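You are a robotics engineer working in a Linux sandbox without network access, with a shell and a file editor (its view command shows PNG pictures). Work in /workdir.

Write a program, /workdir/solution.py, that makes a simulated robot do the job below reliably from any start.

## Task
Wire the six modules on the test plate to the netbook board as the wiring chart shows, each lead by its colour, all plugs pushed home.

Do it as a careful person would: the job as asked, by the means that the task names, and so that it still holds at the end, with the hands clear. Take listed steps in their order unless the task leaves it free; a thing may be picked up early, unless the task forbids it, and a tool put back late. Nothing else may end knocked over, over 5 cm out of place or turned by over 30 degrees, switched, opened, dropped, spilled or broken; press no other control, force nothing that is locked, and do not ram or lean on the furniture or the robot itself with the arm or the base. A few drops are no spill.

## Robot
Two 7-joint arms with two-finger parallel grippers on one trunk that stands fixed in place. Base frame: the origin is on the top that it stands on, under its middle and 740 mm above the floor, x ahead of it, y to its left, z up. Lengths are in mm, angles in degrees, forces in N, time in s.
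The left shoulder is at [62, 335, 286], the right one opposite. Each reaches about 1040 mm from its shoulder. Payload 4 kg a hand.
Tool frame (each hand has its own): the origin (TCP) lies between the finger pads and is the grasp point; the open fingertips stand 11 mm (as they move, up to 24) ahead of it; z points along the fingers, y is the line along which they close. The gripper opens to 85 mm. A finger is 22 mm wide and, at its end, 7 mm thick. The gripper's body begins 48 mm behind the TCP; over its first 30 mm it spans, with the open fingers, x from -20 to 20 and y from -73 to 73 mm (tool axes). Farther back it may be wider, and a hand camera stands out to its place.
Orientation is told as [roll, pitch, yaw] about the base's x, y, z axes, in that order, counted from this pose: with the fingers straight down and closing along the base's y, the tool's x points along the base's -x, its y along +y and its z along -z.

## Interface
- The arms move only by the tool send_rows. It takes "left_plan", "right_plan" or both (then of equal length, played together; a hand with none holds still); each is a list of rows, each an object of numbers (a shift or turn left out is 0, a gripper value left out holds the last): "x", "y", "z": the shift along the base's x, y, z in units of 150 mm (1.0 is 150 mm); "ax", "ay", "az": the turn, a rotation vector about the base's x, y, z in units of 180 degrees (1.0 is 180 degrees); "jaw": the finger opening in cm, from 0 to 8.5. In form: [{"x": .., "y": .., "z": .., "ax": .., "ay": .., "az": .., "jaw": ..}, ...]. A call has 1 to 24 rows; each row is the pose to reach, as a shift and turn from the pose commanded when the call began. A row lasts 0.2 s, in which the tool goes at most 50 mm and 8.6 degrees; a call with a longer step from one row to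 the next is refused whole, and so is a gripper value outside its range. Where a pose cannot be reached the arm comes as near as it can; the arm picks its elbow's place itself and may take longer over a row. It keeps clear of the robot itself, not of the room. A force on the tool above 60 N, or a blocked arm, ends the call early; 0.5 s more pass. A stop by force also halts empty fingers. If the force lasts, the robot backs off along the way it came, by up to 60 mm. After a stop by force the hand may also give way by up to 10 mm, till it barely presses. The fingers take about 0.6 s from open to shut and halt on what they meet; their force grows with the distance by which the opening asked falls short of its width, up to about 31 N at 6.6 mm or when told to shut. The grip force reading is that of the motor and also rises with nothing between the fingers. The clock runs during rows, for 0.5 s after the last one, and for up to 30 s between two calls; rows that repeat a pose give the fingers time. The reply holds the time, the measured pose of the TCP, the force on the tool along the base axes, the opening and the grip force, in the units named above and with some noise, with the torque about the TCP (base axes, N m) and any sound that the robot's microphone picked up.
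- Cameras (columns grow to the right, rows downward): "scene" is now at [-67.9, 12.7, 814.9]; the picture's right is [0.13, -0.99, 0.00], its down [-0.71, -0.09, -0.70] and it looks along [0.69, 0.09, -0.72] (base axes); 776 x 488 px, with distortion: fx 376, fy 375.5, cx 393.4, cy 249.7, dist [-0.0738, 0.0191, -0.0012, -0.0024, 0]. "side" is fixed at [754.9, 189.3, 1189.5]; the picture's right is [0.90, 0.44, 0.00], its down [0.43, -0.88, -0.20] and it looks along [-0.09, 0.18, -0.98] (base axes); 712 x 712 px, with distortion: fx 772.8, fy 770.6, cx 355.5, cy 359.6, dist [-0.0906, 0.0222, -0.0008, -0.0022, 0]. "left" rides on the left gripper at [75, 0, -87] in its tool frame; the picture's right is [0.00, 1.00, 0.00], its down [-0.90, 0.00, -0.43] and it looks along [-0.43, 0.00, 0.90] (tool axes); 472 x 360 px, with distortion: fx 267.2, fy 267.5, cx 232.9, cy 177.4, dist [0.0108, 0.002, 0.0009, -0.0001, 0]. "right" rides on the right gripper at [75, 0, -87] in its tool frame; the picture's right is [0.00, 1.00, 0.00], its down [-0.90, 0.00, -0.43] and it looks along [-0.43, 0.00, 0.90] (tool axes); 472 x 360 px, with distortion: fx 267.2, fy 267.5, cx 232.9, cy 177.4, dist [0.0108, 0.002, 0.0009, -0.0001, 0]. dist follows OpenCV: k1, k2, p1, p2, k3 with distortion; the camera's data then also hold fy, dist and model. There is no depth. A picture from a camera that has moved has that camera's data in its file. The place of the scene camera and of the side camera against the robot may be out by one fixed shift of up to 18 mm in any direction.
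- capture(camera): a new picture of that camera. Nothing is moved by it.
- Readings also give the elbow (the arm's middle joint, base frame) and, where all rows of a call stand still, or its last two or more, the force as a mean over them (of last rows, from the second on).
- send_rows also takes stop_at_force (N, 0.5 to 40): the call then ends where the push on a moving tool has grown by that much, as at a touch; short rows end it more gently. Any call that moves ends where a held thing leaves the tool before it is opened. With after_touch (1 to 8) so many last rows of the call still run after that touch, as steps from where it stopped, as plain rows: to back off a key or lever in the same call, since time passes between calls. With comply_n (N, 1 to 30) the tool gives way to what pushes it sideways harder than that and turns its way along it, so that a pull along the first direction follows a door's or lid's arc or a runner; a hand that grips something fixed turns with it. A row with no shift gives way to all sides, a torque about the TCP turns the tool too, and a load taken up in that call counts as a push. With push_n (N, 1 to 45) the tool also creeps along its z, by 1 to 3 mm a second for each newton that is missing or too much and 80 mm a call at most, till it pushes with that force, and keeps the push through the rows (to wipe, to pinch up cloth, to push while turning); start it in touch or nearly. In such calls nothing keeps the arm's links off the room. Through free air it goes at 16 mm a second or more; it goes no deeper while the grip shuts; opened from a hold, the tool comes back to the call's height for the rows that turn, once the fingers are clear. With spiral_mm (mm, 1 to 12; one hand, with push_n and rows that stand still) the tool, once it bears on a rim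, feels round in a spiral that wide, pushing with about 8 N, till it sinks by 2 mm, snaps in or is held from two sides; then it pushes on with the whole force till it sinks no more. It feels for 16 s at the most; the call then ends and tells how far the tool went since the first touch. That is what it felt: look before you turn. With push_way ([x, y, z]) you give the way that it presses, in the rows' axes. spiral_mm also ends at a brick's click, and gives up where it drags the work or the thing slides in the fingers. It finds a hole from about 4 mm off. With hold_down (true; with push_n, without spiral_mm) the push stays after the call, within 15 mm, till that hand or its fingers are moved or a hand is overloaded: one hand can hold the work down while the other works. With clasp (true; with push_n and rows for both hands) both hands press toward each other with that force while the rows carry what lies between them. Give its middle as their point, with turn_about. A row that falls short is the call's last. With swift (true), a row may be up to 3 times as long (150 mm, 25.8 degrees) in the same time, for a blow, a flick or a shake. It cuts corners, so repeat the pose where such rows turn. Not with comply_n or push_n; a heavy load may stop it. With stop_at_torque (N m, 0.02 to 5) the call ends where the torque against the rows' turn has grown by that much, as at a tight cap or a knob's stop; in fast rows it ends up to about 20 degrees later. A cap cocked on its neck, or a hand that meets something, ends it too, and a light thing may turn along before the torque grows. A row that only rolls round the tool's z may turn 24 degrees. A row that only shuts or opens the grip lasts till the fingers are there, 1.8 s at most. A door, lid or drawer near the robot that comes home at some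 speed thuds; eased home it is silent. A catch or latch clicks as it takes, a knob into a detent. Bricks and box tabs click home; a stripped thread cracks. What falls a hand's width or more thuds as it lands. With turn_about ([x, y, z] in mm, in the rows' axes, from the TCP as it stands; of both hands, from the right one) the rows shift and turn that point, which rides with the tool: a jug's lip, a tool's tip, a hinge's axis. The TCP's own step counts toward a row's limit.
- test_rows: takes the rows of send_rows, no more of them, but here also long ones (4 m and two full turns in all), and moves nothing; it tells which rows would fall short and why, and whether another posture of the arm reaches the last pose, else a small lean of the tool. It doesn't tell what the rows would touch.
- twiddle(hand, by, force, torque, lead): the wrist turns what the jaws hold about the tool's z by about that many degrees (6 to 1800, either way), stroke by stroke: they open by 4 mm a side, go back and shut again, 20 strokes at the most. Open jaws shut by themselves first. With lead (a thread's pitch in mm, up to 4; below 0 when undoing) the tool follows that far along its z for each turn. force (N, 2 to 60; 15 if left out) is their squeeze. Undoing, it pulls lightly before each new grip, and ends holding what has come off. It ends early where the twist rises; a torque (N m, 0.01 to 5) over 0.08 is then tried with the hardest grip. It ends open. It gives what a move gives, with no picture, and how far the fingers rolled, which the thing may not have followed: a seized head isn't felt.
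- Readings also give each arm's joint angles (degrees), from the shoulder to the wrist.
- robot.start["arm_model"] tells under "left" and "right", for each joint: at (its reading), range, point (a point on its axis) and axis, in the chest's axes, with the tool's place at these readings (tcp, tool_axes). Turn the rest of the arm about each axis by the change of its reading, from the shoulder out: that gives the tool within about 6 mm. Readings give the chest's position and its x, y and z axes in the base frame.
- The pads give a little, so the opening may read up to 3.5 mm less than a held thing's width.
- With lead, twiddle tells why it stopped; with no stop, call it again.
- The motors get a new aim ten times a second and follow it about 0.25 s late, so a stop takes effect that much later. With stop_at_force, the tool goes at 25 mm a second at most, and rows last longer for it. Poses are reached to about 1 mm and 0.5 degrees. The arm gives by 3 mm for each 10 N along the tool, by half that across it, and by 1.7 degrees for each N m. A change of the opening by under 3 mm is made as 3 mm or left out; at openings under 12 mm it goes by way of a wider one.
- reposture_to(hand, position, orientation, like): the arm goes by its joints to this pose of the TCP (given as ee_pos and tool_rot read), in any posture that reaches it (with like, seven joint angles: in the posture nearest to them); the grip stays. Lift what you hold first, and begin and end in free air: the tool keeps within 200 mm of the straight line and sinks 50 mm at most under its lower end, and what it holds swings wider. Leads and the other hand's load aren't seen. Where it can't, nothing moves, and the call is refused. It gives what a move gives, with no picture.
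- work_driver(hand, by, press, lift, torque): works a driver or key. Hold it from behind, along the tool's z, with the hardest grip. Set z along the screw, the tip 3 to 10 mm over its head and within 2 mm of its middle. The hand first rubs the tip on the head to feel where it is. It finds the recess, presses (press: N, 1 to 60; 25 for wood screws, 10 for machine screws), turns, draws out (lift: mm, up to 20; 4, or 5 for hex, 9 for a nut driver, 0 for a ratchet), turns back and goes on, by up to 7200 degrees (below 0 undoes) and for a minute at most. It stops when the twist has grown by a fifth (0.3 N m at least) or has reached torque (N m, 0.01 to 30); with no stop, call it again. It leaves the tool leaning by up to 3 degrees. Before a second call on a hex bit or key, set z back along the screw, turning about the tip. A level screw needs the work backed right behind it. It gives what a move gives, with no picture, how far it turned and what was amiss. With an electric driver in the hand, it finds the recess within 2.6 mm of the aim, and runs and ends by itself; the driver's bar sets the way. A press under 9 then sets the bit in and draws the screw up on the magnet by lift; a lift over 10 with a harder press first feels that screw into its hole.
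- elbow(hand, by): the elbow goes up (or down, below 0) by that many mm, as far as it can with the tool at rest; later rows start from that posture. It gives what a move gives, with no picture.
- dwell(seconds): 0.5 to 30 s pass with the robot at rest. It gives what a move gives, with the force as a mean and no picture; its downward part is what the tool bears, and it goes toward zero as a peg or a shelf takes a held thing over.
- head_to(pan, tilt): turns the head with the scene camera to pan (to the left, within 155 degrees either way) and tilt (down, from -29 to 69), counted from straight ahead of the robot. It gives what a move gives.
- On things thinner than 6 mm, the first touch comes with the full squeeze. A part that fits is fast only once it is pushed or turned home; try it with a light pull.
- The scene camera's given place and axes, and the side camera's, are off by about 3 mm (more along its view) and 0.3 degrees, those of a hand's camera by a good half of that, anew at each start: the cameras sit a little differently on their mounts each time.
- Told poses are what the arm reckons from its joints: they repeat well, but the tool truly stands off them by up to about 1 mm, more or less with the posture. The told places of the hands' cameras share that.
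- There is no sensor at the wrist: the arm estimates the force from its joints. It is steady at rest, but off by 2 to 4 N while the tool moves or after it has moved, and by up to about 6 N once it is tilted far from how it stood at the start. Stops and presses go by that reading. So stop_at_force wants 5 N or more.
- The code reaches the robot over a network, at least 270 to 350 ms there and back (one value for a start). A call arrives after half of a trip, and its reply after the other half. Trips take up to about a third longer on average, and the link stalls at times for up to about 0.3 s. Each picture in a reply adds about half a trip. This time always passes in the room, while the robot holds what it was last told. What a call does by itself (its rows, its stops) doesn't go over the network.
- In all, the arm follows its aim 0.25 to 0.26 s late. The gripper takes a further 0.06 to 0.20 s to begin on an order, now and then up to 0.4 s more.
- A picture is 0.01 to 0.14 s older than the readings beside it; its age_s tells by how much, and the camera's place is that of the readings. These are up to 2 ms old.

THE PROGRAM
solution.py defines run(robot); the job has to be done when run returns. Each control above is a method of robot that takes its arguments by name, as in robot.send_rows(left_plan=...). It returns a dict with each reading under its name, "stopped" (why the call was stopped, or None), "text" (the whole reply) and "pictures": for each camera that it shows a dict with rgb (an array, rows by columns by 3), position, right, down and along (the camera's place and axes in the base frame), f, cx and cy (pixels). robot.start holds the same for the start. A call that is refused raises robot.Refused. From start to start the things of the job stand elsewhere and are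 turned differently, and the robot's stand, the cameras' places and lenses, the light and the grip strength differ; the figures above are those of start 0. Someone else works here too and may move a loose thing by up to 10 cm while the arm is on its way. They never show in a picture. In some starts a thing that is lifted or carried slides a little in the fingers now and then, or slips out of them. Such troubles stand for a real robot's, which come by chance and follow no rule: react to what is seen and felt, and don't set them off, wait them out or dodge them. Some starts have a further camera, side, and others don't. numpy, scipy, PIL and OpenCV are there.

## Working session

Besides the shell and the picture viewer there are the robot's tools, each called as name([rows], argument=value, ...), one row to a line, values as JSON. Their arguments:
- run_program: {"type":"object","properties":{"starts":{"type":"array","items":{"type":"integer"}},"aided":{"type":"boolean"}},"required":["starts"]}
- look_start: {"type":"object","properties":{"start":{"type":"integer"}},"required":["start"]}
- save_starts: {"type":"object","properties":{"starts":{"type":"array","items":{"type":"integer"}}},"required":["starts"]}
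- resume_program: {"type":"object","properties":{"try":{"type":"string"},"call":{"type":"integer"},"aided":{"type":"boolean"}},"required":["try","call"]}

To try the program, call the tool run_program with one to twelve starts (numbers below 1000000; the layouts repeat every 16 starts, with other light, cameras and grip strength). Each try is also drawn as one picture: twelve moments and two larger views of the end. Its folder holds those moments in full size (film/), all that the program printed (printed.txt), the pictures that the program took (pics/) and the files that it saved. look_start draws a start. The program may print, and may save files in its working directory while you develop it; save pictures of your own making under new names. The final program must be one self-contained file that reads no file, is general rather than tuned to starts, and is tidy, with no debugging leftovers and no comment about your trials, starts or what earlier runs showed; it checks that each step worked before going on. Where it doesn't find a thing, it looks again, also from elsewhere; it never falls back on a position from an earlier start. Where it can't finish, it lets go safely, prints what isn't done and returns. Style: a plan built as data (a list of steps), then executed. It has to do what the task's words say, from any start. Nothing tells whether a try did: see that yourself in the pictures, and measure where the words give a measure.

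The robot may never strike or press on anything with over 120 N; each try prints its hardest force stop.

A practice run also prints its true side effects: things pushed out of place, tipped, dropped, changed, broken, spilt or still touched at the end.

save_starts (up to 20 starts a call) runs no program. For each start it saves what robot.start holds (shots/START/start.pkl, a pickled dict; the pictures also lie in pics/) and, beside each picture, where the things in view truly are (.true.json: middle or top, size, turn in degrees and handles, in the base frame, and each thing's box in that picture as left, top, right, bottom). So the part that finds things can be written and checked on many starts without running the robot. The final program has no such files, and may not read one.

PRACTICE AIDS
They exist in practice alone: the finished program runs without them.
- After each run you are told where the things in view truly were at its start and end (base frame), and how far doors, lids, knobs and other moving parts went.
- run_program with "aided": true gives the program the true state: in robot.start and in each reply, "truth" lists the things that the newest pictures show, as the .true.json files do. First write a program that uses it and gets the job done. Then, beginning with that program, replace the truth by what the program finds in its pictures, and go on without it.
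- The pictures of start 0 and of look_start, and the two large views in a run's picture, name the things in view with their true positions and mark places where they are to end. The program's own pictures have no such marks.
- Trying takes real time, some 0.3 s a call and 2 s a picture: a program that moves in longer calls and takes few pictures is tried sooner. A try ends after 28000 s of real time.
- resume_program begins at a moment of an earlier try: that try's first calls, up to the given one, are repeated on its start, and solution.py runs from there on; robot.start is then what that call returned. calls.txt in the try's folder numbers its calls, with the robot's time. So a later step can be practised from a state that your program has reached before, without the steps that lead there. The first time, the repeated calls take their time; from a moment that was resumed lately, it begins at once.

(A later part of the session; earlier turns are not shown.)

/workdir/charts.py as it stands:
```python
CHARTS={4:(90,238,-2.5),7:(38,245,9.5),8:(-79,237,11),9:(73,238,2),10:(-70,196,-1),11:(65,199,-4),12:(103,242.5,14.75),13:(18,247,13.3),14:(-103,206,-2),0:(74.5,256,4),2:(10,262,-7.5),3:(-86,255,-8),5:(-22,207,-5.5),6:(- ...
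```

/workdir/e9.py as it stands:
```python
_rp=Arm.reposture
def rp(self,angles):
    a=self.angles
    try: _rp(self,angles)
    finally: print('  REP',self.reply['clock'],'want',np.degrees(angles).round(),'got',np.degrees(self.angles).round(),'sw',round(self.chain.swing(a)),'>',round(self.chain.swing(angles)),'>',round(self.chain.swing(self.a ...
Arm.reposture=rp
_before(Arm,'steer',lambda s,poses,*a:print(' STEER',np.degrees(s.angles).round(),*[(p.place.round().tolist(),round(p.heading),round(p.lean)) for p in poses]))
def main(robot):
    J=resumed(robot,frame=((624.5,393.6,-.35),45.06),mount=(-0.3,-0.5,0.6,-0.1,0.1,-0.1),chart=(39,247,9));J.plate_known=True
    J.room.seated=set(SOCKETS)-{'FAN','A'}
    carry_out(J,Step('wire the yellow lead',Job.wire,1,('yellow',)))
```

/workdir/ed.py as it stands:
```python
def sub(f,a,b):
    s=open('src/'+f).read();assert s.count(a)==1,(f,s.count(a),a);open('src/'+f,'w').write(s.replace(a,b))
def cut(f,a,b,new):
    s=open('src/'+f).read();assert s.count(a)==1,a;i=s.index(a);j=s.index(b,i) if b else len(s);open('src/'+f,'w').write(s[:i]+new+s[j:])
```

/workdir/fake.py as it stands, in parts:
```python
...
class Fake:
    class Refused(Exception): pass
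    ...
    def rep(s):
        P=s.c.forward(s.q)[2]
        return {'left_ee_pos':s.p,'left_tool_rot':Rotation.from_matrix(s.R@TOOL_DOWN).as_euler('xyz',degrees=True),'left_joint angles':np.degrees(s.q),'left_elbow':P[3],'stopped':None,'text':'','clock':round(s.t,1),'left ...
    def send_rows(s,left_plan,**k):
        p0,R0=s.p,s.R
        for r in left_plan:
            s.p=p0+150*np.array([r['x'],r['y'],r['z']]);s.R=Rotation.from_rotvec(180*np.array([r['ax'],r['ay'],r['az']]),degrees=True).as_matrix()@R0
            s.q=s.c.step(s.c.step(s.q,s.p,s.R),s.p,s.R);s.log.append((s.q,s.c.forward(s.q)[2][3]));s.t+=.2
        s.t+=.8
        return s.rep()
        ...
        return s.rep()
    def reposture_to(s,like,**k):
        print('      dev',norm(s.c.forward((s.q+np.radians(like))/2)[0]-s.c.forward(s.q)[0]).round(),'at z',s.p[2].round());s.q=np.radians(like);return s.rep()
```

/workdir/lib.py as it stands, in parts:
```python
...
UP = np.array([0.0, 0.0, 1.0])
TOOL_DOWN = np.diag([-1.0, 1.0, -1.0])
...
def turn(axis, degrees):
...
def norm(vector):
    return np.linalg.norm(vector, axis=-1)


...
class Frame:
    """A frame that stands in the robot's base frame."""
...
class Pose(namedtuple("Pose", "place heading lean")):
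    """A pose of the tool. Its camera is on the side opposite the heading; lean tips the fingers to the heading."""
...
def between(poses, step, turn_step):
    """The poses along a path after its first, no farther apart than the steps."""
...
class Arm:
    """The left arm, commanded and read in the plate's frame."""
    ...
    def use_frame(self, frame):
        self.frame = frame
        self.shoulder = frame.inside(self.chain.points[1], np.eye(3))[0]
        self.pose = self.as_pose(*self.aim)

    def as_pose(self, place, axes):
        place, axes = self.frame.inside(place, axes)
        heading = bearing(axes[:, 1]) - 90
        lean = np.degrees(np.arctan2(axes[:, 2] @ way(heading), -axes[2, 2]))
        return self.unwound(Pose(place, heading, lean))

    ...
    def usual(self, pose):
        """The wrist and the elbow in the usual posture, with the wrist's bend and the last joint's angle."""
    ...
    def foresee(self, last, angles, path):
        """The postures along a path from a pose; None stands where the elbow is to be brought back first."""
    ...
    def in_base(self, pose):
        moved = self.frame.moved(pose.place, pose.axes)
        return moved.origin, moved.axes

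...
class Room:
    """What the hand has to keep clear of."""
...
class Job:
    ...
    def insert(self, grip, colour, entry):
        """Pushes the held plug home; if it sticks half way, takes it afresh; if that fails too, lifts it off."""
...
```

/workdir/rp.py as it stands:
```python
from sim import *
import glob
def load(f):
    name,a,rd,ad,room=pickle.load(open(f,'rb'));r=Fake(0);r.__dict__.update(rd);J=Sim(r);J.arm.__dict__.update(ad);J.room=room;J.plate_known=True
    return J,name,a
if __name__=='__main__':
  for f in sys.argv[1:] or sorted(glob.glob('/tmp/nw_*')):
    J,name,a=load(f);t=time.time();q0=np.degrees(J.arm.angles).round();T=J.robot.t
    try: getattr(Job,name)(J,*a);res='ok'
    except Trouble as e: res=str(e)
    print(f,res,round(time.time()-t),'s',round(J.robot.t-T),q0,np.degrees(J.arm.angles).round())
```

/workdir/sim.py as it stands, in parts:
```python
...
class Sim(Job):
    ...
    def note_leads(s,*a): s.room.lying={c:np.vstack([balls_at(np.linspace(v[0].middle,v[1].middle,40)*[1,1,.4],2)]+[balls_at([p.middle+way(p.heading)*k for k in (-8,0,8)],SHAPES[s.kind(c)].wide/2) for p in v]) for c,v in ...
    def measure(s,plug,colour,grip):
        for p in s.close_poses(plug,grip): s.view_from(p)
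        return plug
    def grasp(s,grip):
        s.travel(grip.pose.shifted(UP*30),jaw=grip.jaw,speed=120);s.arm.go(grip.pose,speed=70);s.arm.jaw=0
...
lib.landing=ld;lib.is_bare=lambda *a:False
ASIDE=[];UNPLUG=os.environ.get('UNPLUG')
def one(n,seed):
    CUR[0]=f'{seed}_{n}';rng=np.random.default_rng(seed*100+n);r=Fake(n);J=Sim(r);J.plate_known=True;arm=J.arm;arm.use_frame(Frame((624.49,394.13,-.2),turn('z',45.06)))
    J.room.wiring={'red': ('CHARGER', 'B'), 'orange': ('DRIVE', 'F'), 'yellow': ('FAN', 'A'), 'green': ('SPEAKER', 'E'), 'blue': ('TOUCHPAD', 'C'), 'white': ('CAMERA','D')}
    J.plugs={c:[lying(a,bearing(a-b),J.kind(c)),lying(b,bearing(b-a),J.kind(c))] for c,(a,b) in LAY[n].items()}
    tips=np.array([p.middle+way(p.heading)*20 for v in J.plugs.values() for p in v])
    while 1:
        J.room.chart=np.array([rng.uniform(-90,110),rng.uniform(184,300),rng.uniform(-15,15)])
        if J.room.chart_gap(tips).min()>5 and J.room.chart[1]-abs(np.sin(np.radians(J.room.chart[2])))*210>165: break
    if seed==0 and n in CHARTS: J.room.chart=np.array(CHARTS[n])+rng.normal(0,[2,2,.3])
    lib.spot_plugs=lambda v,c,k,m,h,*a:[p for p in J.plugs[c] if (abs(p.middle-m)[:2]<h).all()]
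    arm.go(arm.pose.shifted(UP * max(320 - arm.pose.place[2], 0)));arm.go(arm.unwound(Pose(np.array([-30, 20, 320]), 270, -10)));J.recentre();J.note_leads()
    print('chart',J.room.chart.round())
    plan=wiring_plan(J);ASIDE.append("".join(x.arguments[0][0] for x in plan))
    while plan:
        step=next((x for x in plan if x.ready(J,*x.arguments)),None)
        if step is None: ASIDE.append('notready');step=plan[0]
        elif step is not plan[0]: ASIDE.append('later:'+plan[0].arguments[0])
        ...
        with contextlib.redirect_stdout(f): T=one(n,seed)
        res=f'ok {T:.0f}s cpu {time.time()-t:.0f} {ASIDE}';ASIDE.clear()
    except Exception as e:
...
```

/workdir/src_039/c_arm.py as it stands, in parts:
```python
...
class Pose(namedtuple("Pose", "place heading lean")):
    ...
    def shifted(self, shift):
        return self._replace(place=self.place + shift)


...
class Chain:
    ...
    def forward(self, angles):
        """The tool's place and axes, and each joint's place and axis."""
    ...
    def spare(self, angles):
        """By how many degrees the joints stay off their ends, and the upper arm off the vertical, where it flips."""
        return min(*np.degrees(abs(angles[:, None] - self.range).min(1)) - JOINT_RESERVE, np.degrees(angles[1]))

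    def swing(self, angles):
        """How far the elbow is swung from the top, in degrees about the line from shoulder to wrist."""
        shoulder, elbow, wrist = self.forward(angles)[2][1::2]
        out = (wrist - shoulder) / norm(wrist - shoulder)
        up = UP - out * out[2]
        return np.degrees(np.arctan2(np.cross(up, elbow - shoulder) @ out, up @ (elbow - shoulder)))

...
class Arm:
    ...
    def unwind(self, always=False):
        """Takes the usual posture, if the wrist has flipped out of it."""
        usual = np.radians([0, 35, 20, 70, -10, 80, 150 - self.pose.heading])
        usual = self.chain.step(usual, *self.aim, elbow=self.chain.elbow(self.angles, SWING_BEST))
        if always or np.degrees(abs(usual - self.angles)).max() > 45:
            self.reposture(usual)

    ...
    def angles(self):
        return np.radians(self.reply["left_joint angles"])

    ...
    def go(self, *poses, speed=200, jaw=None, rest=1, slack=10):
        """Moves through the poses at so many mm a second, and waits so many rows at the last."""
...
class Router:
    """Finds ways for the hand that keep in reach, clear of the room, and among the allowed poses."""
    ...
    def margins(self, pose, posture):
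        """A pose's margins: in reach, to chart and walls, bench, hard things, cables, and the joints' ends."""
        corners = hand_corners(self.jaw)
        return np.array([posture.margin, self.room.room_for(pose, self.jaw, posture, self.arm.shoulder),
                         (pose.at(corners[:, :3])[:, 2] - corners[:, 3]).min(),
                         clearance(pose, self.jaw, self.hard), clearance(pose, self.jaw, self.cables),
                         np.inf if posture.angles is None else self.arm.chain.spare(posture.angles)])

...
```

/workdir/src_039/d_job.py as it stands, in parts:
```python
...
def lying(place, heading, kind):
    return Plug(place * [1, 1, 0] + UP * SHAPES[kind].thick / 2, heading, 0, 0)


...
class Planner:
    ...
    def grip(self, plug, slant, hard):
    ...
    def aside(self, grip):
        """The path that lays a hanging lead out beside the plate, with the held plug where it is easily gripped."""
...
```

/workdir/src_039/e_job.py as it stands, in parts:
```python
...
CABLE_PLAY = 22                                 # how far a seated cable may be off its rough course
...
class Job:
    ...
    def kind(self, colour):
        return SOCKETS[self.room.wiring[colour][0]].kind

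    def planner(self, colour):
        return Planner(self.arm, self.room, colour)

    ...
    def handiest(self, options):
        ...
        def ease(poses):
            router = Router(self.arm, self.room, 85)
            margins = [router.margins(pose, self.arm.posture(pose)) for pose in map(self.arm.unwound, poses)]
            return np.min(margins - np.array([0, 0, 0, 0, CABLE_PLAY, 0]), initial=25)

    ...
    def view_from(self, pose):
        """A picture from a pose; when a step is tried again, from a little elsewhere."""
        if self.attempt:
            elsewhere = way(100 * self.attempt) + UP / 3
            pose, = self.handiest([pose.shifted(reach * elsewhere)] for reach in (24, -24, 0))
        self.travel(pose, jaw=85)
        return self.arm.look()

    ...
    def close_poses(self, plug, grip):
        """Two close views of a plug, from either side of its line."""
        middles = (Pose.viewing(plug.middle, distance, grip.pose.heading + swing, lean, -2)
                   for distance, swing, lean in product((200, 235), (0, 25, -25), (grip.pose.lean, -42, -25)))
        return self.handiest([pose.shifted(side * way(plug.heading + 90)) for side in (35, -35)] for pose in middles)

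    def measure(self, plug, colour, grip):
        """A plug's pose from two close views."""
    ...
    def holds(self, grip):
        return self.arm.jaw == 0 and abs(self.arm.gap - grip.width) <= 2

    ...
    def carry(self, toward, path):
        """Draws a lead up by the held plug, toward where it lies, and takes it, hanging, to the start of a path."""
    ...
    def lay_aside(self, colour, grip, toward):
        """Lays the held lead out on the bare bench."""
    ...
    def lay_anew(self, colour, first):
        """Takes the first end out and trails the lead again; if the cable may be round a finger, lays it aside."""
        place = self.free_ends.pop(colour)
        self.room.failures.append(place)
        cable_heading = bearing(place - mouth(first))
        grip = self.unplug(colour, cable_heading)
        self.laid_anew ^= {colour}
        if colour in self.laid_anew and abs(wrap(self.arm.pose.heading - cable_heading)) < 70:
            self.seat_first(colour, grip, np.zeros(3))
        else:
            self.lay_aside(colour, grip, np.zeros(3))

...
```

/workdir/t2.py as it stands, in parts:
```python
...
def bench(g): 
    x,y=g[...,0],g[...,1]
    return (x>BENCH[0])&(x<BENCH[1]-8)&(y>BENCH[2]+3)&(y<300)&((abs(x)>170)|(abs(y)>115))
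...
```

```bash
cd /workdir; sed -n '/grip at/,/insert/p' runs/040_start519/log.txt | head -50 | cut -c1-210 | sed 's/\. / /g;s/  */ /g'
```

```text
 grip at [-209 -150 6.] h 88 slant 44 jaw 25 t 1064.3
 STEER [ 5 38 -6 104 -37 31 92.] ([-208.0, -135.0, 56.0], 88, -45)
t=1074.3 [-208.2 -134.8 56 ] h87 l-45 e[-0.2 0.3 0 ] f[-0 0 1.] g25.6 q567[-41 -26 106] sw-57 
t=1075.8 [-208.2 -134.8 29.6] h87 l-45 e[-0.2 0.2 -0.3] f[-1 -0 1.] g25.6 q567[-37 -28 106] sw-59 
t=1077.3 [-208.2 -135 25.6] h87 l-45 e[-0.2 0.1 -0.4] f[-1 0 1.] g25.6 q567[-36 -28 106] sw-60 
t=1078.7 [-208.1 -134.9 25.6] h87 l-45 e[-0.3 0.2 -0.8] f[-1 0 1.] g25.6 q567[-36 -28 106] sw-60 
t=1080.2 [-208.1 -134.9 25.6] h87 l-45 e[-0.4 0.4 -1.2] f[-1 0 1.] g25.6 q567[-36 -28 106] sw-60 
t=1081.7 [-207.2 -135.3 26.6] h87 l-45 e[ 0.4 0.2 -0.5] f[-1 0 1.] g25.6 q567[-36 -28 106] sw-59 
t=1084.0 [-207.2 -135.3 26.6] h87 l-45 e[ 0.4 0.2 -0.5] f[-1 0 1.] g10.8 q567[-36 -28 106] sw-59 
t=1085.7 [-207.7 -120.2 76.8] h87 l-45 e[-0.7 0.3 -0.3] f[-1 -1 0.] g10.8 q567[-43 -23 106] sw-55 
 carry to [240 89 220.] 300
 STEER [-39 65 -63 123 -43 -23 106.] ([-215.0, 11.0, 351.0], 88, -13) ([216.0, 97.0, 322.0], 302, 40) ([240.0, 89.0, 220.0], 300, 44)
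t=1093.8 [-208.8 -97.2 126.8] h88 l-39 e[-0.4 -0.5 -0.3] f[-1 0 1.] g10.8 q567[-62 -4 110] sw-32 
 REP 1093.8 want [-22 35 -32 122 -99 10 144.] got [-33 42 -50 122 -63 -4 110.] sw -32 > -19 > -32
t=1095.6 [-209.5 -84.8 151.4] h88 l-37 e[-0.5 -0 -0.5] f[-0 -0 1.] g10.8 q567[-60 12 102] sw-16 
 REP 1097.8 want [ -3 26 -6 121 -76 23 115.] got [ -3 26 -6 121 -76 23 114.] sw -16 > -4 > -3
 REP 1100.0 want [ 17 26 20 122 -83 35 119.] got [ 15 26 18 122 -82 34 119.] sw -3 > 9 > 8
 REP 1102.0 want [ 33 30 43 123 -87 47 121.] got [ 32 30 41 123 -86 45 120.] sw 8 > 21 > 19
TIDY 1095.6 1102.0 [-21 30 -31 121 -60 12 102.] [ 32 30 41 122 -86 45 120.] [ 0.3 0.1 -0.8]
t=1107.0 [-75.8 38.7 341.2] h157 l4 e[-0.4 0.3 -0.7] f[-0 -0 -1.] g11.2 q567[-36 102 11] sw47 
 REP 1108.9 want [ 23 34 56 66 -27 98 4.] got [ 23 34 56 66 -27 98 4.] sw 47 > 34 > 35
 REP 1110.8 want [ 15 30 37 65 -18 95 -3.] got [ 15 30 38 65 -18 95 -3.] sw 35 > 21 > 21
TIDY 1107.0 1110.8 [ 28 39 71 66 -36 102 11.] [ 15 30 38 65 -18 95 -3.] [ 0.1 0.1 -0.4]
t=1118.4 [239.9 88.9 220 ] h300 l44 e[-0.5 0.3 -0.3] f[-1 0 1.] g11.2 q567[-80 64 -86] sw31 
t=1120.5 [239.8 88.8 220 ] h300 l44 e[-0.6 0.2 -0.4] f[-1 0 1.] g11.2 q567[-80 64 -86] sw31 
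 STEER [-17 50 42 72 -80 64 -86.] ([232.0, 89.0, 193.0], 300, 44) ([205.0, 89.0, 148.0], 300, 44) ([160.0, 89.0, 113.0], 300, 44) ([60.0, 89.0, 90.0], 300, 44)
t=1125.0 [60.2 88.3 90 ] h300 l44 e[-0.2 -0.3 -0.3] f[-0 0 0.] g11.2 q567[-106 54 -42] sw23 
 insert Entry(socket='FAN', heading=300) t 1125.0 gap 11.2
 grip at [257 22 8.] h 208 slant 44 jaw 25 t 1167.0
 STEER [ -3 64 27 46 -12 52 -32.] ([243.0, 15.0, 57.0], 208, -46)
t=1170.9 [242.8 14.9 57 ] h208 l-46 e[-0.3 -0.1 0.3] f[ 1 -2 0.] g25.2 q567[ -8 45 -72] sw49 
t=1172.4 [243 15 30.] h208 l-46 e[-0.2 0 -0.7] f[ 2 -2 1.] g25.2 q567[ -8 44 -74] sw49 
t=1173.8 [243 15.1 26.2] h208 l-46 e[-0.1 0.1 -0.5] f[ 1 -2 0.] g25.2 q567[ -8 44 -74] sw49 
t=1175.3 [243.2 14.8 27.6] h208 l-46 e[ 0 -0 0.3] f[ 1 -2 0.] g25.2 q567[ -8 44 -74] sw49 
t=1176.8 [243.1 14.9 26.2] h208 l-46 e[ 0.1 -0.1 -0.2] f[ 1 -2 0.] g25.2 q567[ -8 44 -74] sw49 
t=1178.3 [243.1 14.9 26.4] h208 l-46 e[ 0.1 -0.2 -0.6] f[ 1 -2 0.] g25.2 q567[ -8 44 -74] sw49 
t=1180.5 [243 14.8 26.4] h208 l-46 e[ 0.1 -0.3 -0.6] f[ 1 -2 0.] g10.8 q567[ -8 44 -74] sw49 
t=1182.4 [219.6 24.2 77.4] h208 l-46 e[-0.3 -0.1 0.6] f[ 1 -2 -0.] g10.8 q567[ -7 42 -72] sw48 
 STEER [ 18 72 52 61 -7 42 -72.] ([169.0, 40.0, 163.0], 208, -20) ([67.0, 69.0, 174.0], 255, -5) ([26.0, 82.0, 148.0], 255, 44) ([-27.0, 76.0, 93.0], 255, 44)
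t=1189.8 [-27.3 75.9 92.6] h255 l44 e[-0.1 -0.1 -0.8] f[-1 -0 1.] g10.8 q567[-65 66 -35] sw12 
t=1191.1 [-26.7 76 86.4] h255 l44 e[ 0.5 0.1 -0.3] f[-0 -0 2.] g10.8 q567[-66 65 -34] sw12 
 insert Entry(socket='A', heading=255) t 1191.1 gap 10.8
```

```bash
cd /workdir; sed -n '/^Posture = /,/^class Chain/p;/def posture(self/,/def reposture/p;/^class Router/,$p' src/c_arm.py; sed -n '/def move(/,/def handiest/p;/def lay_aside/,/def first_end/p' src/e_job.py
```

```text
Posture = namedtuple("Posture", "wrist elbow margin angles")    # margin: by how many mm the pose is in reach
SWING_BEST, SWING_PLAY = 21, 26     # the elbow's swing from the top toward the front, away from the wall
SWING_FLOOR = 120                   # with the tool below this height the elbow is left alone
JOINT_RESERVE = (0, 0, 0, 0, 20, 0, 6)  # the wrist's rolling joints are the hardest to foresee


class Chain:
    def posture(self, pose):
        wrist, elbow, bend, roll = self.usual(pose)
        span = norm(wrist - self.shoulder)
        margin = min(sum(self.links[:2]) - 12 - span, span - 262, 4 * (113 - bend), 4 * (163 - abs(roll)))
        return Posture(wrist, elbow, margin, None)

    def posture_with(self, pose, angles):
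        elbow, wrist = self.frame.inside(self.chain.forward(angles)[2][3::2], np.eye(3))[0]
        return Posture(wrist, elbow, self.posture(pose).margin + 20, angles)

    def foresee(self, last, angles, path):
        """The postures along a path from a pose; None stands where the elbow is to be brought back first."""
        for pose in path:
            ahead = self.chain.step(angles, *self.in_base(pose))
            play = SWING_PLAY if pose.place[2] > SWING_FLOOR and np.degrees(ahead[1]) > 15 else SWING_PLAY / 2
            if last.place[2] > SWING_FLOOR and abs(self.chain.swing(ahead) - SWING_BEST) > play:
                angles = self.chain.step(angles, *self.in_base(last), elbow=self.chain.elbow(angles, SWING_BEST))
                ahead = self.chain.step(angles, *self.in_base(pose))
                yield last, None
            angles, last = ahead, pose
            yield pose, self.posture_with(pose, angles)

    def reposture(self, angles):
class Router:
    """Finds ways for the hand that keep in reach, clear of the room, and among the allowed poses."""

    def __init__(self, arm, room, jaw, allowed=lambda pose: True):
        self.arm, self.room, self.jaw, self.allowed = arm, room, jaw, allowed
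        self.hard, self.cables = room.hard(), room.cables()
        self.chance = np.random.default_rng(int(arm.reply["clock"]))

    def margins(self, pose, posture):
        """A pose's margins: in reach, to chart and walls, bench, hard things, cables, and the joints' ends."""
        corners = hand_corners(self.jaw)
        return np.array([posture.margin, self.room.room_for(pose, self.jaw, posture, self.arm.shoulder),
                         (pose.at(corners[:, :3])[:, 2] - corners[:, 3]).min(),
                         clearance(pose, self.jaw, self.hard), clearance(pose, self.jaw, self.cables),
                         np.inf if posture.angles is None else self.arm.chain.spare(posture.angles)])

    def ways(self, vias, target, then):
        """Paths to a target that pass near some poses, and from which the arm can go on through some more.

        They come no nearer to anything than is usual, or than their ends are."""
        def fine(pose, posture, spare=0):
            return self.allowed(pose) and (self.margins(pose, posture) >= least + spare).all()

        def stand_ins(via):
            for spread in np.linspace(0, 1, 16):
                noises = self.chance.normal(size=(15, 5)) * spread * [110, 110, 50, 50, 30]
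                poses = (Pose(via.place + noise[:3], via.heading + noise[3], via.lean + noise[4]) for noise in noises)
                yield from islice((pose for pose in poses if fine(pose, arm.posture(pose), 6)), 1)

        def goes_on(angles):
            steps = arm.foresee(target, angles, between([target, *then], 25, 7))
            return all(self.margins(step, posture)[[1, 5]].min() > 0 for step, posture in steps if posture)

        def onward(last, angles, stage):
            if stage == len(stages):
                yield from [[]] * goes_on(angles)
                return
            for index, pose in enumerate(stages[stage]):
                path = list(between([last, pose], 25, 7))
                if not all(self.allowed(step) and arm.posture(step).margin >= least[0] - 20 for step in path):
                    continue
                for step, posture in arm.foresee(last, angles, path):
                    if posture and not fine(step, posture):
                        break
                else:
                    state = stage, index, round(posture.angles[4] / np.pi)      # the wrist may arrive flipped
                    if state not in tried:
                        tried.add(state)
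                        yield from ([pose, *rest] for rest in onward(pose, posture.angles, stage + 1))

        arm, tried = self.arm, set()
        ends = np.min([self.margins(arm.pose, arm.posture_with(arm.pose, arm.angles)),
                       *(self.margins(pose, arm.posture(pose)) for pose in (arm.pose, target))], 0)
        least = np.minimum(ends - [1, 4, 0.5, 1, 15, 0.3], [0, 12, 20, 8, 8, 2])
        stages = [list(stand_ins(via)) for via in vias] + [[target] * int(arm.posture(target).margin > 0)]
        return onward(arm.pose, arm.angles, 0)
    def move(self, target, choices, jaw=None, speed=200, rules=(lambda pose: True,), then=()):
        """Goes to a pose by a clear way, under the first rule that leaves one; a choice lists poses to pass near.

        Failing that, the hand swerves first, so that the wrist passes its dead point on another side."""
        arm = self.arm
        swerves = [[arm.pose._replace(heading=arm.pose.heading + swing).shifted(UP * 15)] for swing in (35, -35)]
        for swerve, allowed, vias in product([[], *swerves], rules, choices):
            router = Router(arm, self.room, arm.jaw if jaw is None else jaw, allowed)
            for path in router.ways(swerve + vias, target, then):
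                return arm.steer(path, speed, jaw)
        raise Trouble("no clear way")

    def travel(self, target, jaw=None, speed=200):
        """Takes the empty hand to a pose, over the top if it is far."""
        start, target = self.arm.pose, self.arm.unwound(target)
        first, last = (pose.shifted(UP * max(190 - pose.place[2], 0)) for pose in (start, target))
        middle = Pose((first.place + last.place) / 2, (first.heading + last.heading) / 2, -10)
        direct = norm(target.place - start.place) < 140 or min(start.place[2], target.place[2]) > 150
        self.move(target, [[]] * bool(direct) + [[first, last], [first, middle, last]], jaw, speed)

    def recentre(self):
        self.travel(HOME)
        self.arm.unwind()

    def let_go(self):
        """Sets down what the hand holds, and takes the hand up into the open."""
        arm = self.arm
        if arm.jaw == 0:
            router, pose, least = Router(arm, self.room, 30), arm.pose, [0, 5, 12, 12]
            while arm.gap > 1.5 and (router.margins(pose.shifted(-UP * 10), arm.posture(pose))[:4] > least).all():
                pose = pose.shifted(-UP * 10)
            arm.go(pose, speed=80)
            arm.go(jaw=arm.gap + 14, rest=4)
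        if arm.pose.place[2] < 150:
            arm.go(arm.pose.shifted(UP * 30 - 40 * arm.pose.axes[:, 2]), speed=70)
        self.travel(HOME)
        arm.unwind(always=True)

    def recover(self):
        """Lets go and gets the hand clear; if that is blocked, from higher up, more upright, in the usual posture."""
        arm, troubles = self.arm, (Trouble, self.robot.Refused)
        for rise in (0, 40, 80, 80) if self.plate_known else ():
            with suppress(*troubles):
                higher = arm.pose.shifted(UP * rise * (arm.pose.place[2] < 260))
                arm.go(higher._replace(lean=higher.lean * (1 - rise / 200)), speed=60)
            with suppress(*troubles):
                if rise and arm.jaw and arm.pose.place[2] > 220:
                    arm.unwind(always=True)
            with suppress(*troubles):
                return self.let_go()

    def handiest(self, options):
    def lay_aside(self, colour, grip, toward):
        """Lays the held lead out on the bare bench."""
        path = self.planner(colour).aside(grip)
        self.carry(toward, path)
        self.arm.steer(path[1:-1], speed=80)
        self.free_ends[colour] = path[-1].at(grip.middle)
        self.room.lying[colour] = balls_at([pose.place * [1, 1, 0] for pose in path], 2)
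        self.set_down(grip, path[-1])

    def seat_first(self, colour, grip, toward):
        """Takes the held plug to a socket of its lead, so that the other end trails on the bench, and pushes it home.

        Where that does not work, the lead is laid aside."""
        arm, plan = self.arm, self.planner(colour)
        try:
            lay = chosen([plan.lay(grip)])
            path = plan.lay_path(grip, lay)
            self.carry(toward, path)
            arm.steer(path[1:], speed=80)
            self.free_ends[colour] = landing(lay).middle
            self.insert(grip, colour, lay.entry)
            self.room.trail = trailing(lay.entry.socket, self.free_ends[colour])
        except Trouble:
            if self.holds(grip):
                self.lay_aside(colour, grip, toward * (arm.pose.place[2] < 150))
            raise

    def first_end(self, colour):
```

```bash
cd /workdir; cat > /tmp/p.py <<'EOF'
from ed import *
c,d,e,f='c_arm.py','d_job.py','e_job.py','f_run.py'
cut(c,'Posture = namedtuple','\n\nclass Chain','''# margin: by how many mm a pose is in reach; poise: how far the wrist is from its dead point and the elbow from straying.
Posture = namedtuple("Posture", "wrist elbow margin poise angles")
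SWING_BEST = 21                         # the elbow's swing from the top toward the front, away from the wall
SWING_PLAY, SWING_MOST = 26, 42         # how far off that it is brought back, and where it counts as straying
SWING_FLOOR = 120                       # with the tool below this height the elbow is left alone
BEND_LEAST = 13                         # with a straighter wrist, the arm's motion cannot be foreseen
JOINT_RESERVE = (0, 0, 0, 0, 20, 0, 6)  # the wrist's rolling joints are the hardest to foresee
''')
sub(c,'return Posture(wrist, elbow, margin, None)','return Posture(wrist, elbow, margin, 4 * (bend - BEND_LEAST), None)')
sub(c,'''        return Posture(wrist, elbow, self.posture(pose).margin + 20, angles)
''','''        poise = min(np.degrees(angles[5]) - BEND_LEAST, SWING_MOST - abs(self.chain.swing(angles) - SWING_BEST))
        return Posture(wrist, elbow, self.posture(pose).margin + 20, 4 * poise, angles)
''')
sub(c,'''"""A pose's margins: in reach, to chart and walls, bench, hard things, cables, and the joints' ends."""''','''"""A pose's margins: in reach, to chart and walls, bench, hard things, cables, the joints' ends, in poise."""''')
sub(c,'''np.inf if posture.angles is None else self.arm.chain.spare(posture.angles)])''','''np.inf if posture.angles is None else self.arm.chain.spare(posture.angles), posture.poise])''')
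sub(c,'def ways(self, vias, target, then):','def ways(self, vias, target, then, poised):')
sub(c,'''        They come no nearer to anything than is usual, or than their ends are."""''','''        They come no nearer to anything than is usual, or than their ends are; if asked, they keep the arm poised."""''')
sub(c,'''            return all(self.margins(step, posture)[[1, 5]].min() > 0 for step, posture in steps if posture)
''','''            return all((self.margins(step, posture)[[1, 5, 6]] > [0, 0, least[6]]).all()
                       for step, posture in steps if posture)
''')
sub(c,'''        least = np.minimum(ends - [1, 4, 0.5, 1, 15, 0.3], [0, 12, 20, 8, 8, 2])
''','''        least = np.minimum(ends - [1, 4, 0.5, 1, 15, 0.3, 12], [0, 12, 20, 8, 8, 2, 0 if poised else -np.inf])
''')
sub(e,'''        Failing that, the hand swerves first, so that the wrist passes its dead point on another side."""
''','''        If no way keeps the arm poised, any will do; failing that, the hand swerves first, so that the wrist
        passes its dead point on another side."""
''')
sub(e,'''        for swerve, allowed, vias in product([[], *swerves], rules, choices):
''','''        manners = [(True, []), *product([False], [[], *swerves])]
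        for (poised, swerve), allowed, vias in product(manners, rules, choices):
''')
sub(e,'router.ways(swerve + vias, target, then)','router.ways(swerve + vias, target, then, poised)')
sub(e,'np.array([0, 0, 0, 0, CABLE_PLAY, 0])','np.array([0, 0, 0, 0, CABLE_PLAY, 0, 0])')
cut(e,'    def recover(self):','    def handiest','''    def persist(self, action, *arguments):
        """Does something; if that is blocked, tries again from higher up, more upright, and in the usual posture."""
        arm, troubles = self.arm, (Trouble, self.robot.Refused)
        for rise in (0, 40, 80, 80):
            with suppress(*troubles):
                higher = arm.pose.shifted(UP * rise * (arm.pose.place[2] < 280))
                arm.go(higher._replace(lean=higher.lean * (1 - rise / 200)), speed=60)
            with suppress(*troubles):
                if rise and arm.pose.place[2] > 220:
                    arm.unwind(always=True)
            with suppress(*troubles):
                return action(*arguments)

    def recover(self):
        if self.plate_known:
            self.persist(self.let_go)

''')
sub(e,'''        """Lays the held lead out on the bare bench."""
        path = self.planner(colour).aside(grip)
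        self.carry(toward, path)
''','''        """Lays a lead out on the bare bench, if the hand still holds it."""
        if not self.holds(grip):
            return
        path = self.planner(colour).aside(grip)
        self.carry(toward * (self.arm.pose.place[2] < 150), path)
''')
sub(e,'''            if self.holds(grip):
                self.lay_aside(colour, grip, toward * (arm.pose.place[2] < 150))
            raise
''','''            self.persist(self.lay_aside, colour, grip, toward)
            raise
''')
sub(e,'''            self.lay_aside(colour, grip, np.zeros(3))''','''            self.persist(self.lay_aside, colour, grip, np.zeros(3))''')
EOF
python3 /tmp/p.py; ./build.sh /dev/null; python3 lint.py
python3 - <<'EOF'
s=open('/workdir/fake.py').read()
s=s.replace("""        P=s.c.forward(s.q)[2]
        return {'left_ee_pos':s.p,'left_tool_rot':Rotation.from_matrix(s.R@TOOL_DOWN)""","""        p,R,P,_=s.c.forward(s.q)
        if norm(p-s.p)>6 or Rotation.from_matrix(R@s.R.T).magnitude()>.06: s.p,s.R=p,R
        return {'left_ee_pos':s.p,'left_tool_rot':Rotation.from_matrix(s.R@TOOL_DOWN)""")
s=s.replace("s.q=s.c.step(s.c.step(s.q,s.p,s.R),s.p,s.R);s.log","s.q=s.c.step(s.c.step(s.q+s.rng.normal(0,.004,7),s.p,s.R),s.p,s.R);s.log")
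s=s.replace("s.t=0\n","s.t=0;s.rng=np.random.default_rng()\n")
s=s.replace("    def reposture_to(s,like,**k):\n","    def reposture_to(s,like,**k):\n        if like[5]*s.q[5]<0 and abs(like[5])<20: raise s.Refused('no way there')\n")
open('/workdir/fake.py','w').write(s)
s=open('/workdir/sim.py').read()
s=s.replace("""    def measure(s,plug,colour,grip):
        for p in s.close_poses(plug,grip): s.view_from(p)
""","""    def measure(s,plug,colour,grip):
        g=s.robot.rng;rough=plug._replace(middle=plug.middle+g.normal(0,3,3),heading=plug.heading+g.normal(0,4))
        for p in s.close_poses(rough,grip._replace(pose=grip.pose._replace(heading=grip.pose.heading+g.normal(0,4)))): s.view_from(p)
""")
s=s.replace("r=Fake(n);J=Sim(r);J.plate_known","r=Fake(n);r.rng=rng;ROB[0]=r;USED.clear();J=Sim(r);J.plate_known")
s=s.replace("    if seed==0 and n in CHARTS","    if n in CHARTS")
s=s.replace("    tips=np.array","    J.plugs={c:[lying(p.middle+rng.normal(0,1.5,3),p.heading+rng.normal(0,2.5),J.kind(c)) for p in v] for c,v in J.plugs.items()}\n    tips=np.array")
s=s.replace("ASIDE=[];UNPLUG","""ROB=[0];USED=[];_w=Router.ways
def ways(self,vias,target,then,poised):
    for p in _w(self,vias,target,then,poised):
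        if not poised:
            st=[f.name for f in traceback.extract_stack()];u=next(x for x in st[::-1] if x not in('ways','move','travel','view_from','g','h','<listcomp>'));USED.append(u);print('LAX',u,self.arm.pose,target)
        yield p
Router.ways=ways
def stats():
    r=ROB[0];Q=np.array([q for q,_ in r.log[60:]]);sw=np.array([r.c.swing(q) for q in Q])
    return f'q6min {np.degrees(Q[:,5].min()):.0f} q5max {np.degrees(abs(Q[:,4]).max()):.0f} sw {sw.min():.0f}..{sw.max():.0f} lax {USED}'
ASIDE=[];UNPLUG""")
s=s.replace("{ASIDE}';ASIDE.clear()","{ASIDE} {stats()}';ASIDE.clear()")
open('/workdir/sim.py','w').write(s)
EOF
grep -n "ROB\|rough" sim.py | cut -c1-100
export OMP_NUM_THREADS=1; nohup python3 sim.py 1 7 12 10 8 0 1 2 3 > /tmp/sa.txt 2>&1 &
nohup python3 sim.py 1 9 11 14 13 15 5 6 4 > /tmp/sb.txt 2>&1 &
sleep 560; cat /tmp/sa.txt /tmp/sb.txt | cut -c1-260
```

```text
1784 lines; over 120: 1 over 130: 0
16:        g=s.robot.rng;rough=plug._replace(middle=plug.middle+g.normal(0,3,3),heading=plug.heading
17:        for p in s.close_poses(rough,grip._replace(pose=grip.pose._replace(heading=grip.pose.head
41:ROB=[0];USED=[];_w=Router.ways
49:    r=ROB[0];Q=np.array([q for q,_ in r.log[60:]]);sw=np.array([r.c.swing(q) for q in Q])
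53:    CUR[0]=f'{seed}_{n}';rng=np.random.default_rng(seed*100+n);r=Fake(n);r.rng=rng;ROB[0]=r;USED.
7 ok 487s cpu 237 ['bwogry'] q6min -23 q5max 150 sw -5..63 lax ['grasp', 'grasp'] 
12 ok 489s cpu 252 ['bwogry'] q6min 12 q5max 150 sw -5..47 lax [] 
9 ok 507s cpu 223 ['bwogry'] q6min 12 q5max 146 sw -17..47 lax [] 
11 ok 499s cpu 246 ['bwogry'] q6min -30 q5max 155 sw -9..53 lax ['grasp', 'bring_over'] 
14 FAIL Trouble('the arm fell short') halt:740 < go:732 < go:8 < steer:660 chart [-103.  205.   -2.] == orangeLAX bring_over Pose(place=array([ 165.56452699, -129.65486237,   74.6439937 ]), heading=np.float64(147.27242398572827), 
```

```bash
cd /workdir; grep -h "LAX" /tmp/sim7.txt /tmp/sim11.txt /tmp/sim14.txt | sed 's/np.float64//g;s/Pose(place=array//g;s/\(\.[0-9]\)[0-9]*/\1/g;s/  */ /g'; grep -v "dev " /tmp/sim14.txt | tail -5 | cut -c1-250; ls -t /tmp/nw_* | head -2
cat > /tmp/q.py <<'EOF'
import sys;sys.path.insert(0,'/workdir')
from rp import *
J,name,a=load(sys.argv[1]);J.arm.room=J.room
arm=J.arm
g=Arm.go
def go(s,*p,**k):
    try: g(s,*p,**k)
    finally: print('   go',s.pose.place.round(),round(s.pose.heading),round(s.pose.lean),np.degrees(s.angles).round(),'sw',round(s.chain.swing(s.angles)),'bend',round(s.usual(s.pose)[2]))
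Arm.go=go
st=Arm.steer
def steer(s,poses,*a,**k):
    print('steer',*[(p.place.round(),round(p.heading),round(p.lean)) for p in poses])
    print('  foreseen',[(round(np.degrees(q.angles[4])),round(np.degrees(q.angles[5])),round(s.chain.swing(q.angles))) if q else 'T' for p,q in s.foresee(s.pose,s.angles,between([s.pose,*poses],25,7))]);st(s,poses,*a,**k)
Arm.steer=steer
try: getattr(Job,name)(J,*a)
except Trouble as e: print(e)
EOF
OMP_NUM_THREADS=1 python3 /tmp/q.py $(ls -t /tmp/nw_bring_over_1_14* | head -1) 2>&1 | grep -v "dev \|LAX" | sed 's/array//g;s/\. / /g;s/  */ /g' | cut -c1-900
```

```text
LAX grasp ([ 12.9, -189.7, 92.8]), heading=(160.0), lean=(-25.0)) ([ 29.1, -161.7, 54.6 ]), heading=159.6, lean=-52)
LAX grasp ([ 72.4, -172.6, 94.1 ]), heading=(151.5), lean=(-25.0)) ([ 95.5, -145.3, 54.6 ]), heading=151.2, lean=-52)
LAX grasp ([ 11.1, -187.1, 91.8]), heading=(152.4), lean=(-25.0)) ([ 36.0, -158.9, 54.6 ]), heading=150.9, lean=-52)
LAX bring_over ([ 155.1, -131.1, 74.6 ]), heading=(156.8), lean=(-52.0)) ([ 32. , -37.8 , 138.2]), heading=270, lean=38)
LAX grasp ([ 25.0 , -168.6, 93.3]), heading=(149.6), lean=(-25.0)) ([ 50.9, -142.1 , 54.6 ]), heading=153.5, lean=-52)
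LAX bring_over ([ 165.5, -129.6, 74.6 ]), heading=(147.2), lean=(-52.0)) ([ 32. , -37.8 , 138.2]), heading=270, lean=38)
   insert Entry(socket='CAMERA', heading=270) t 161.8 gap 85
== orange
   carry to [196. -94. 219.] 270
   insert Entry(socket='DRIVE', heading=270) t 203.6 gap 85
LAX bring_over Pose(place=array([ 165.56452699, -129.65486237,   74.6439937 ]), heading=np.float64(147.27242398572827), lean=np.float64(-52.0)) Pose(place=array([ 32.        , -37.8560063 , 138.25949919]), heading=270, lean=38)
/tmp/nw_bring_over_1_14_240.pkl
/tmp/nw_carry_0_10_267.pkl
 go [ 166 -130 75.] 147 -52 [ 16 61 35 88 -145 20 117.] sw 29 bend 16
steer (([ 167., -101., 187.]), 133, -53) (([ 83., -11., 176.]), 270, -5) (([ 59., -15., 166.]), 270, 38) (([ 32., -38., 138.]), 270, 38)
 foreseen [(-140, 21, 26), (-134, 22, 23), (-127, 22, 19), (-119, 22, 16), (-109, 23, 13), (-107, 14, 12), (-92, 0, 3), 'T', (-73, 16, 29), (-64, 24, 40), 'T', (-21, 21, 28), (-22, 29, 34), (-22, 37, 39), (-23, 45, 42), (-23, 53, 45), 'T', (5, 58, 22), (2, 65, 23), (0, 71, 24), (-2, 77, 24), (-5, 82, 25), (-7, 86, 25), (-9, 89, 25), (-12, 91, 25), (-14, 91, 25), (-16, 91, 24), (-18, 89, 24), (-20, 87, 24), (-23, 80, 21), (-26, 73, 19), (-30, 67, 16), (-35, 62, 13), (-41, 58, 10), (-47, 55, 6), (-53, 53, 3), (-55, 50, 3), (-56, 46, 2)]
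 go [157 -91 185.] 149 -47 [ -11 43 -7 88 -103 -10 100.] sw -6 bend 11
 go [ 85 -9 176.] 259 -5 [ -10 57 -2 39 -175 -89 64.] sw -3 bend 84
the arm fell short
```

```bash
cd /workdir; cat /tmp/sa.txt /tmp/sb.txt | cut -c1-200; grep -B3 "grip at .-209" runs/040_start519/log.txt | cut -c1-150; cat > /tmp/q2.py <<'EOF'
import sys;sys.path.insert(0,'/workdir')
from fake import *
np.set_printoptions(suppress=True)
r=Fake(7);arm=Arm(r,Room());arm.use_frame(Frame((624.5,393.6,-.35),turn('z',45.06)))
def test(q,poses,step,ts):
    q=np.radians(q);p,R,_,_=arm.chain.forward(q);st=arm.as_pose(p,R);out=[]
    for P in poses:
        for x in between([st,P],step,ts): q=arm.chain.step(q,*arm.in_base(x))
        st=P;out.append((np.degrees(q[4:]).round().tolist(),round(arm.chain.swing(q))))
    print(step,out)
for s,t in((25,7),(12,3),(4,1)):
    test([5,38,-6,104,-37,31,92],[Pose(np.array([-208,-135,56.]),87.5,-45)],s,t)
for s,t in((25,7),(12,3),(4,1)):
    test([-39,65,-63,123,-43,-23,106],[Pose(np.array([-208.4,-96.7,127.]),88,-39),Pose(np.array([-209,-84.8,152.]),88,-37)],s,t)
EOF
OMP_NUM_THREADS=1 python3 /tmp/q2.py
```

```text
7 ok 487s cpu 237 ['bwogry'] q6min -23 q5max 150 sw -5..63 lax ['grasp', 'grasp'] 
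12 ok 489s cpu 252 ['bwogry'] q6min 12 q5max 150 sw -5..47 lax [] 
9 ok 507s cpu 223 ['bwogry'] q6min 12 q5max 146 sw -17..47 lax [] 
11 ok 499s cpu 246 ['bwogry'] q6min -30 q5max 155 sw -9..53 lax ['grasp', 'bring_over'] 
14 FAIL Trouble('the arm fell short') halt:740 < go:732 < go:8 < steer:660 chart [-103.  205.   -2.] == orangeLAX bring_over Pose(place=array([ 165.56452699, -129.65486237,   74.6439937 ]), heading=np
 STEER [  0.  42.  -3.  95. -35.  39.  94.] ([-232.0, -128.0, 94.0], 65, -25)
t=1064.3 [-232.5 -127.5   94.1] h65 l-25 e[-0.3  0.9 -0. ] f[ 0.  1. -0.] g85.3 q567[-37  31  92] sw-4 
   fit 2 yellow [-208.6 -150.     9.3] [-92.3   3.5   1.2] 0.078
   grip at [-209. -150.    6.] h 88 slant 44 jaw 25 t 1064.3
25 [([-47.0, -29.0, 114.0], -62)]
12 [([-45.0, -27.0, 111.0], -60)]
4 [([-43.0, -26.0, 108.0], -58)]
25 [([-62.0, -3.0, 110.0], -32), ([-63.0, 11.0, 105.0], -16)]
12 [([-62.0, -3.0, 109.0], -32), ([-62.0, 11.0, 104.0], -17)]
4 [([-61.0, -3.0, 109.0], -32), ([-61.0, 11.0, 103.0], -17)]
```

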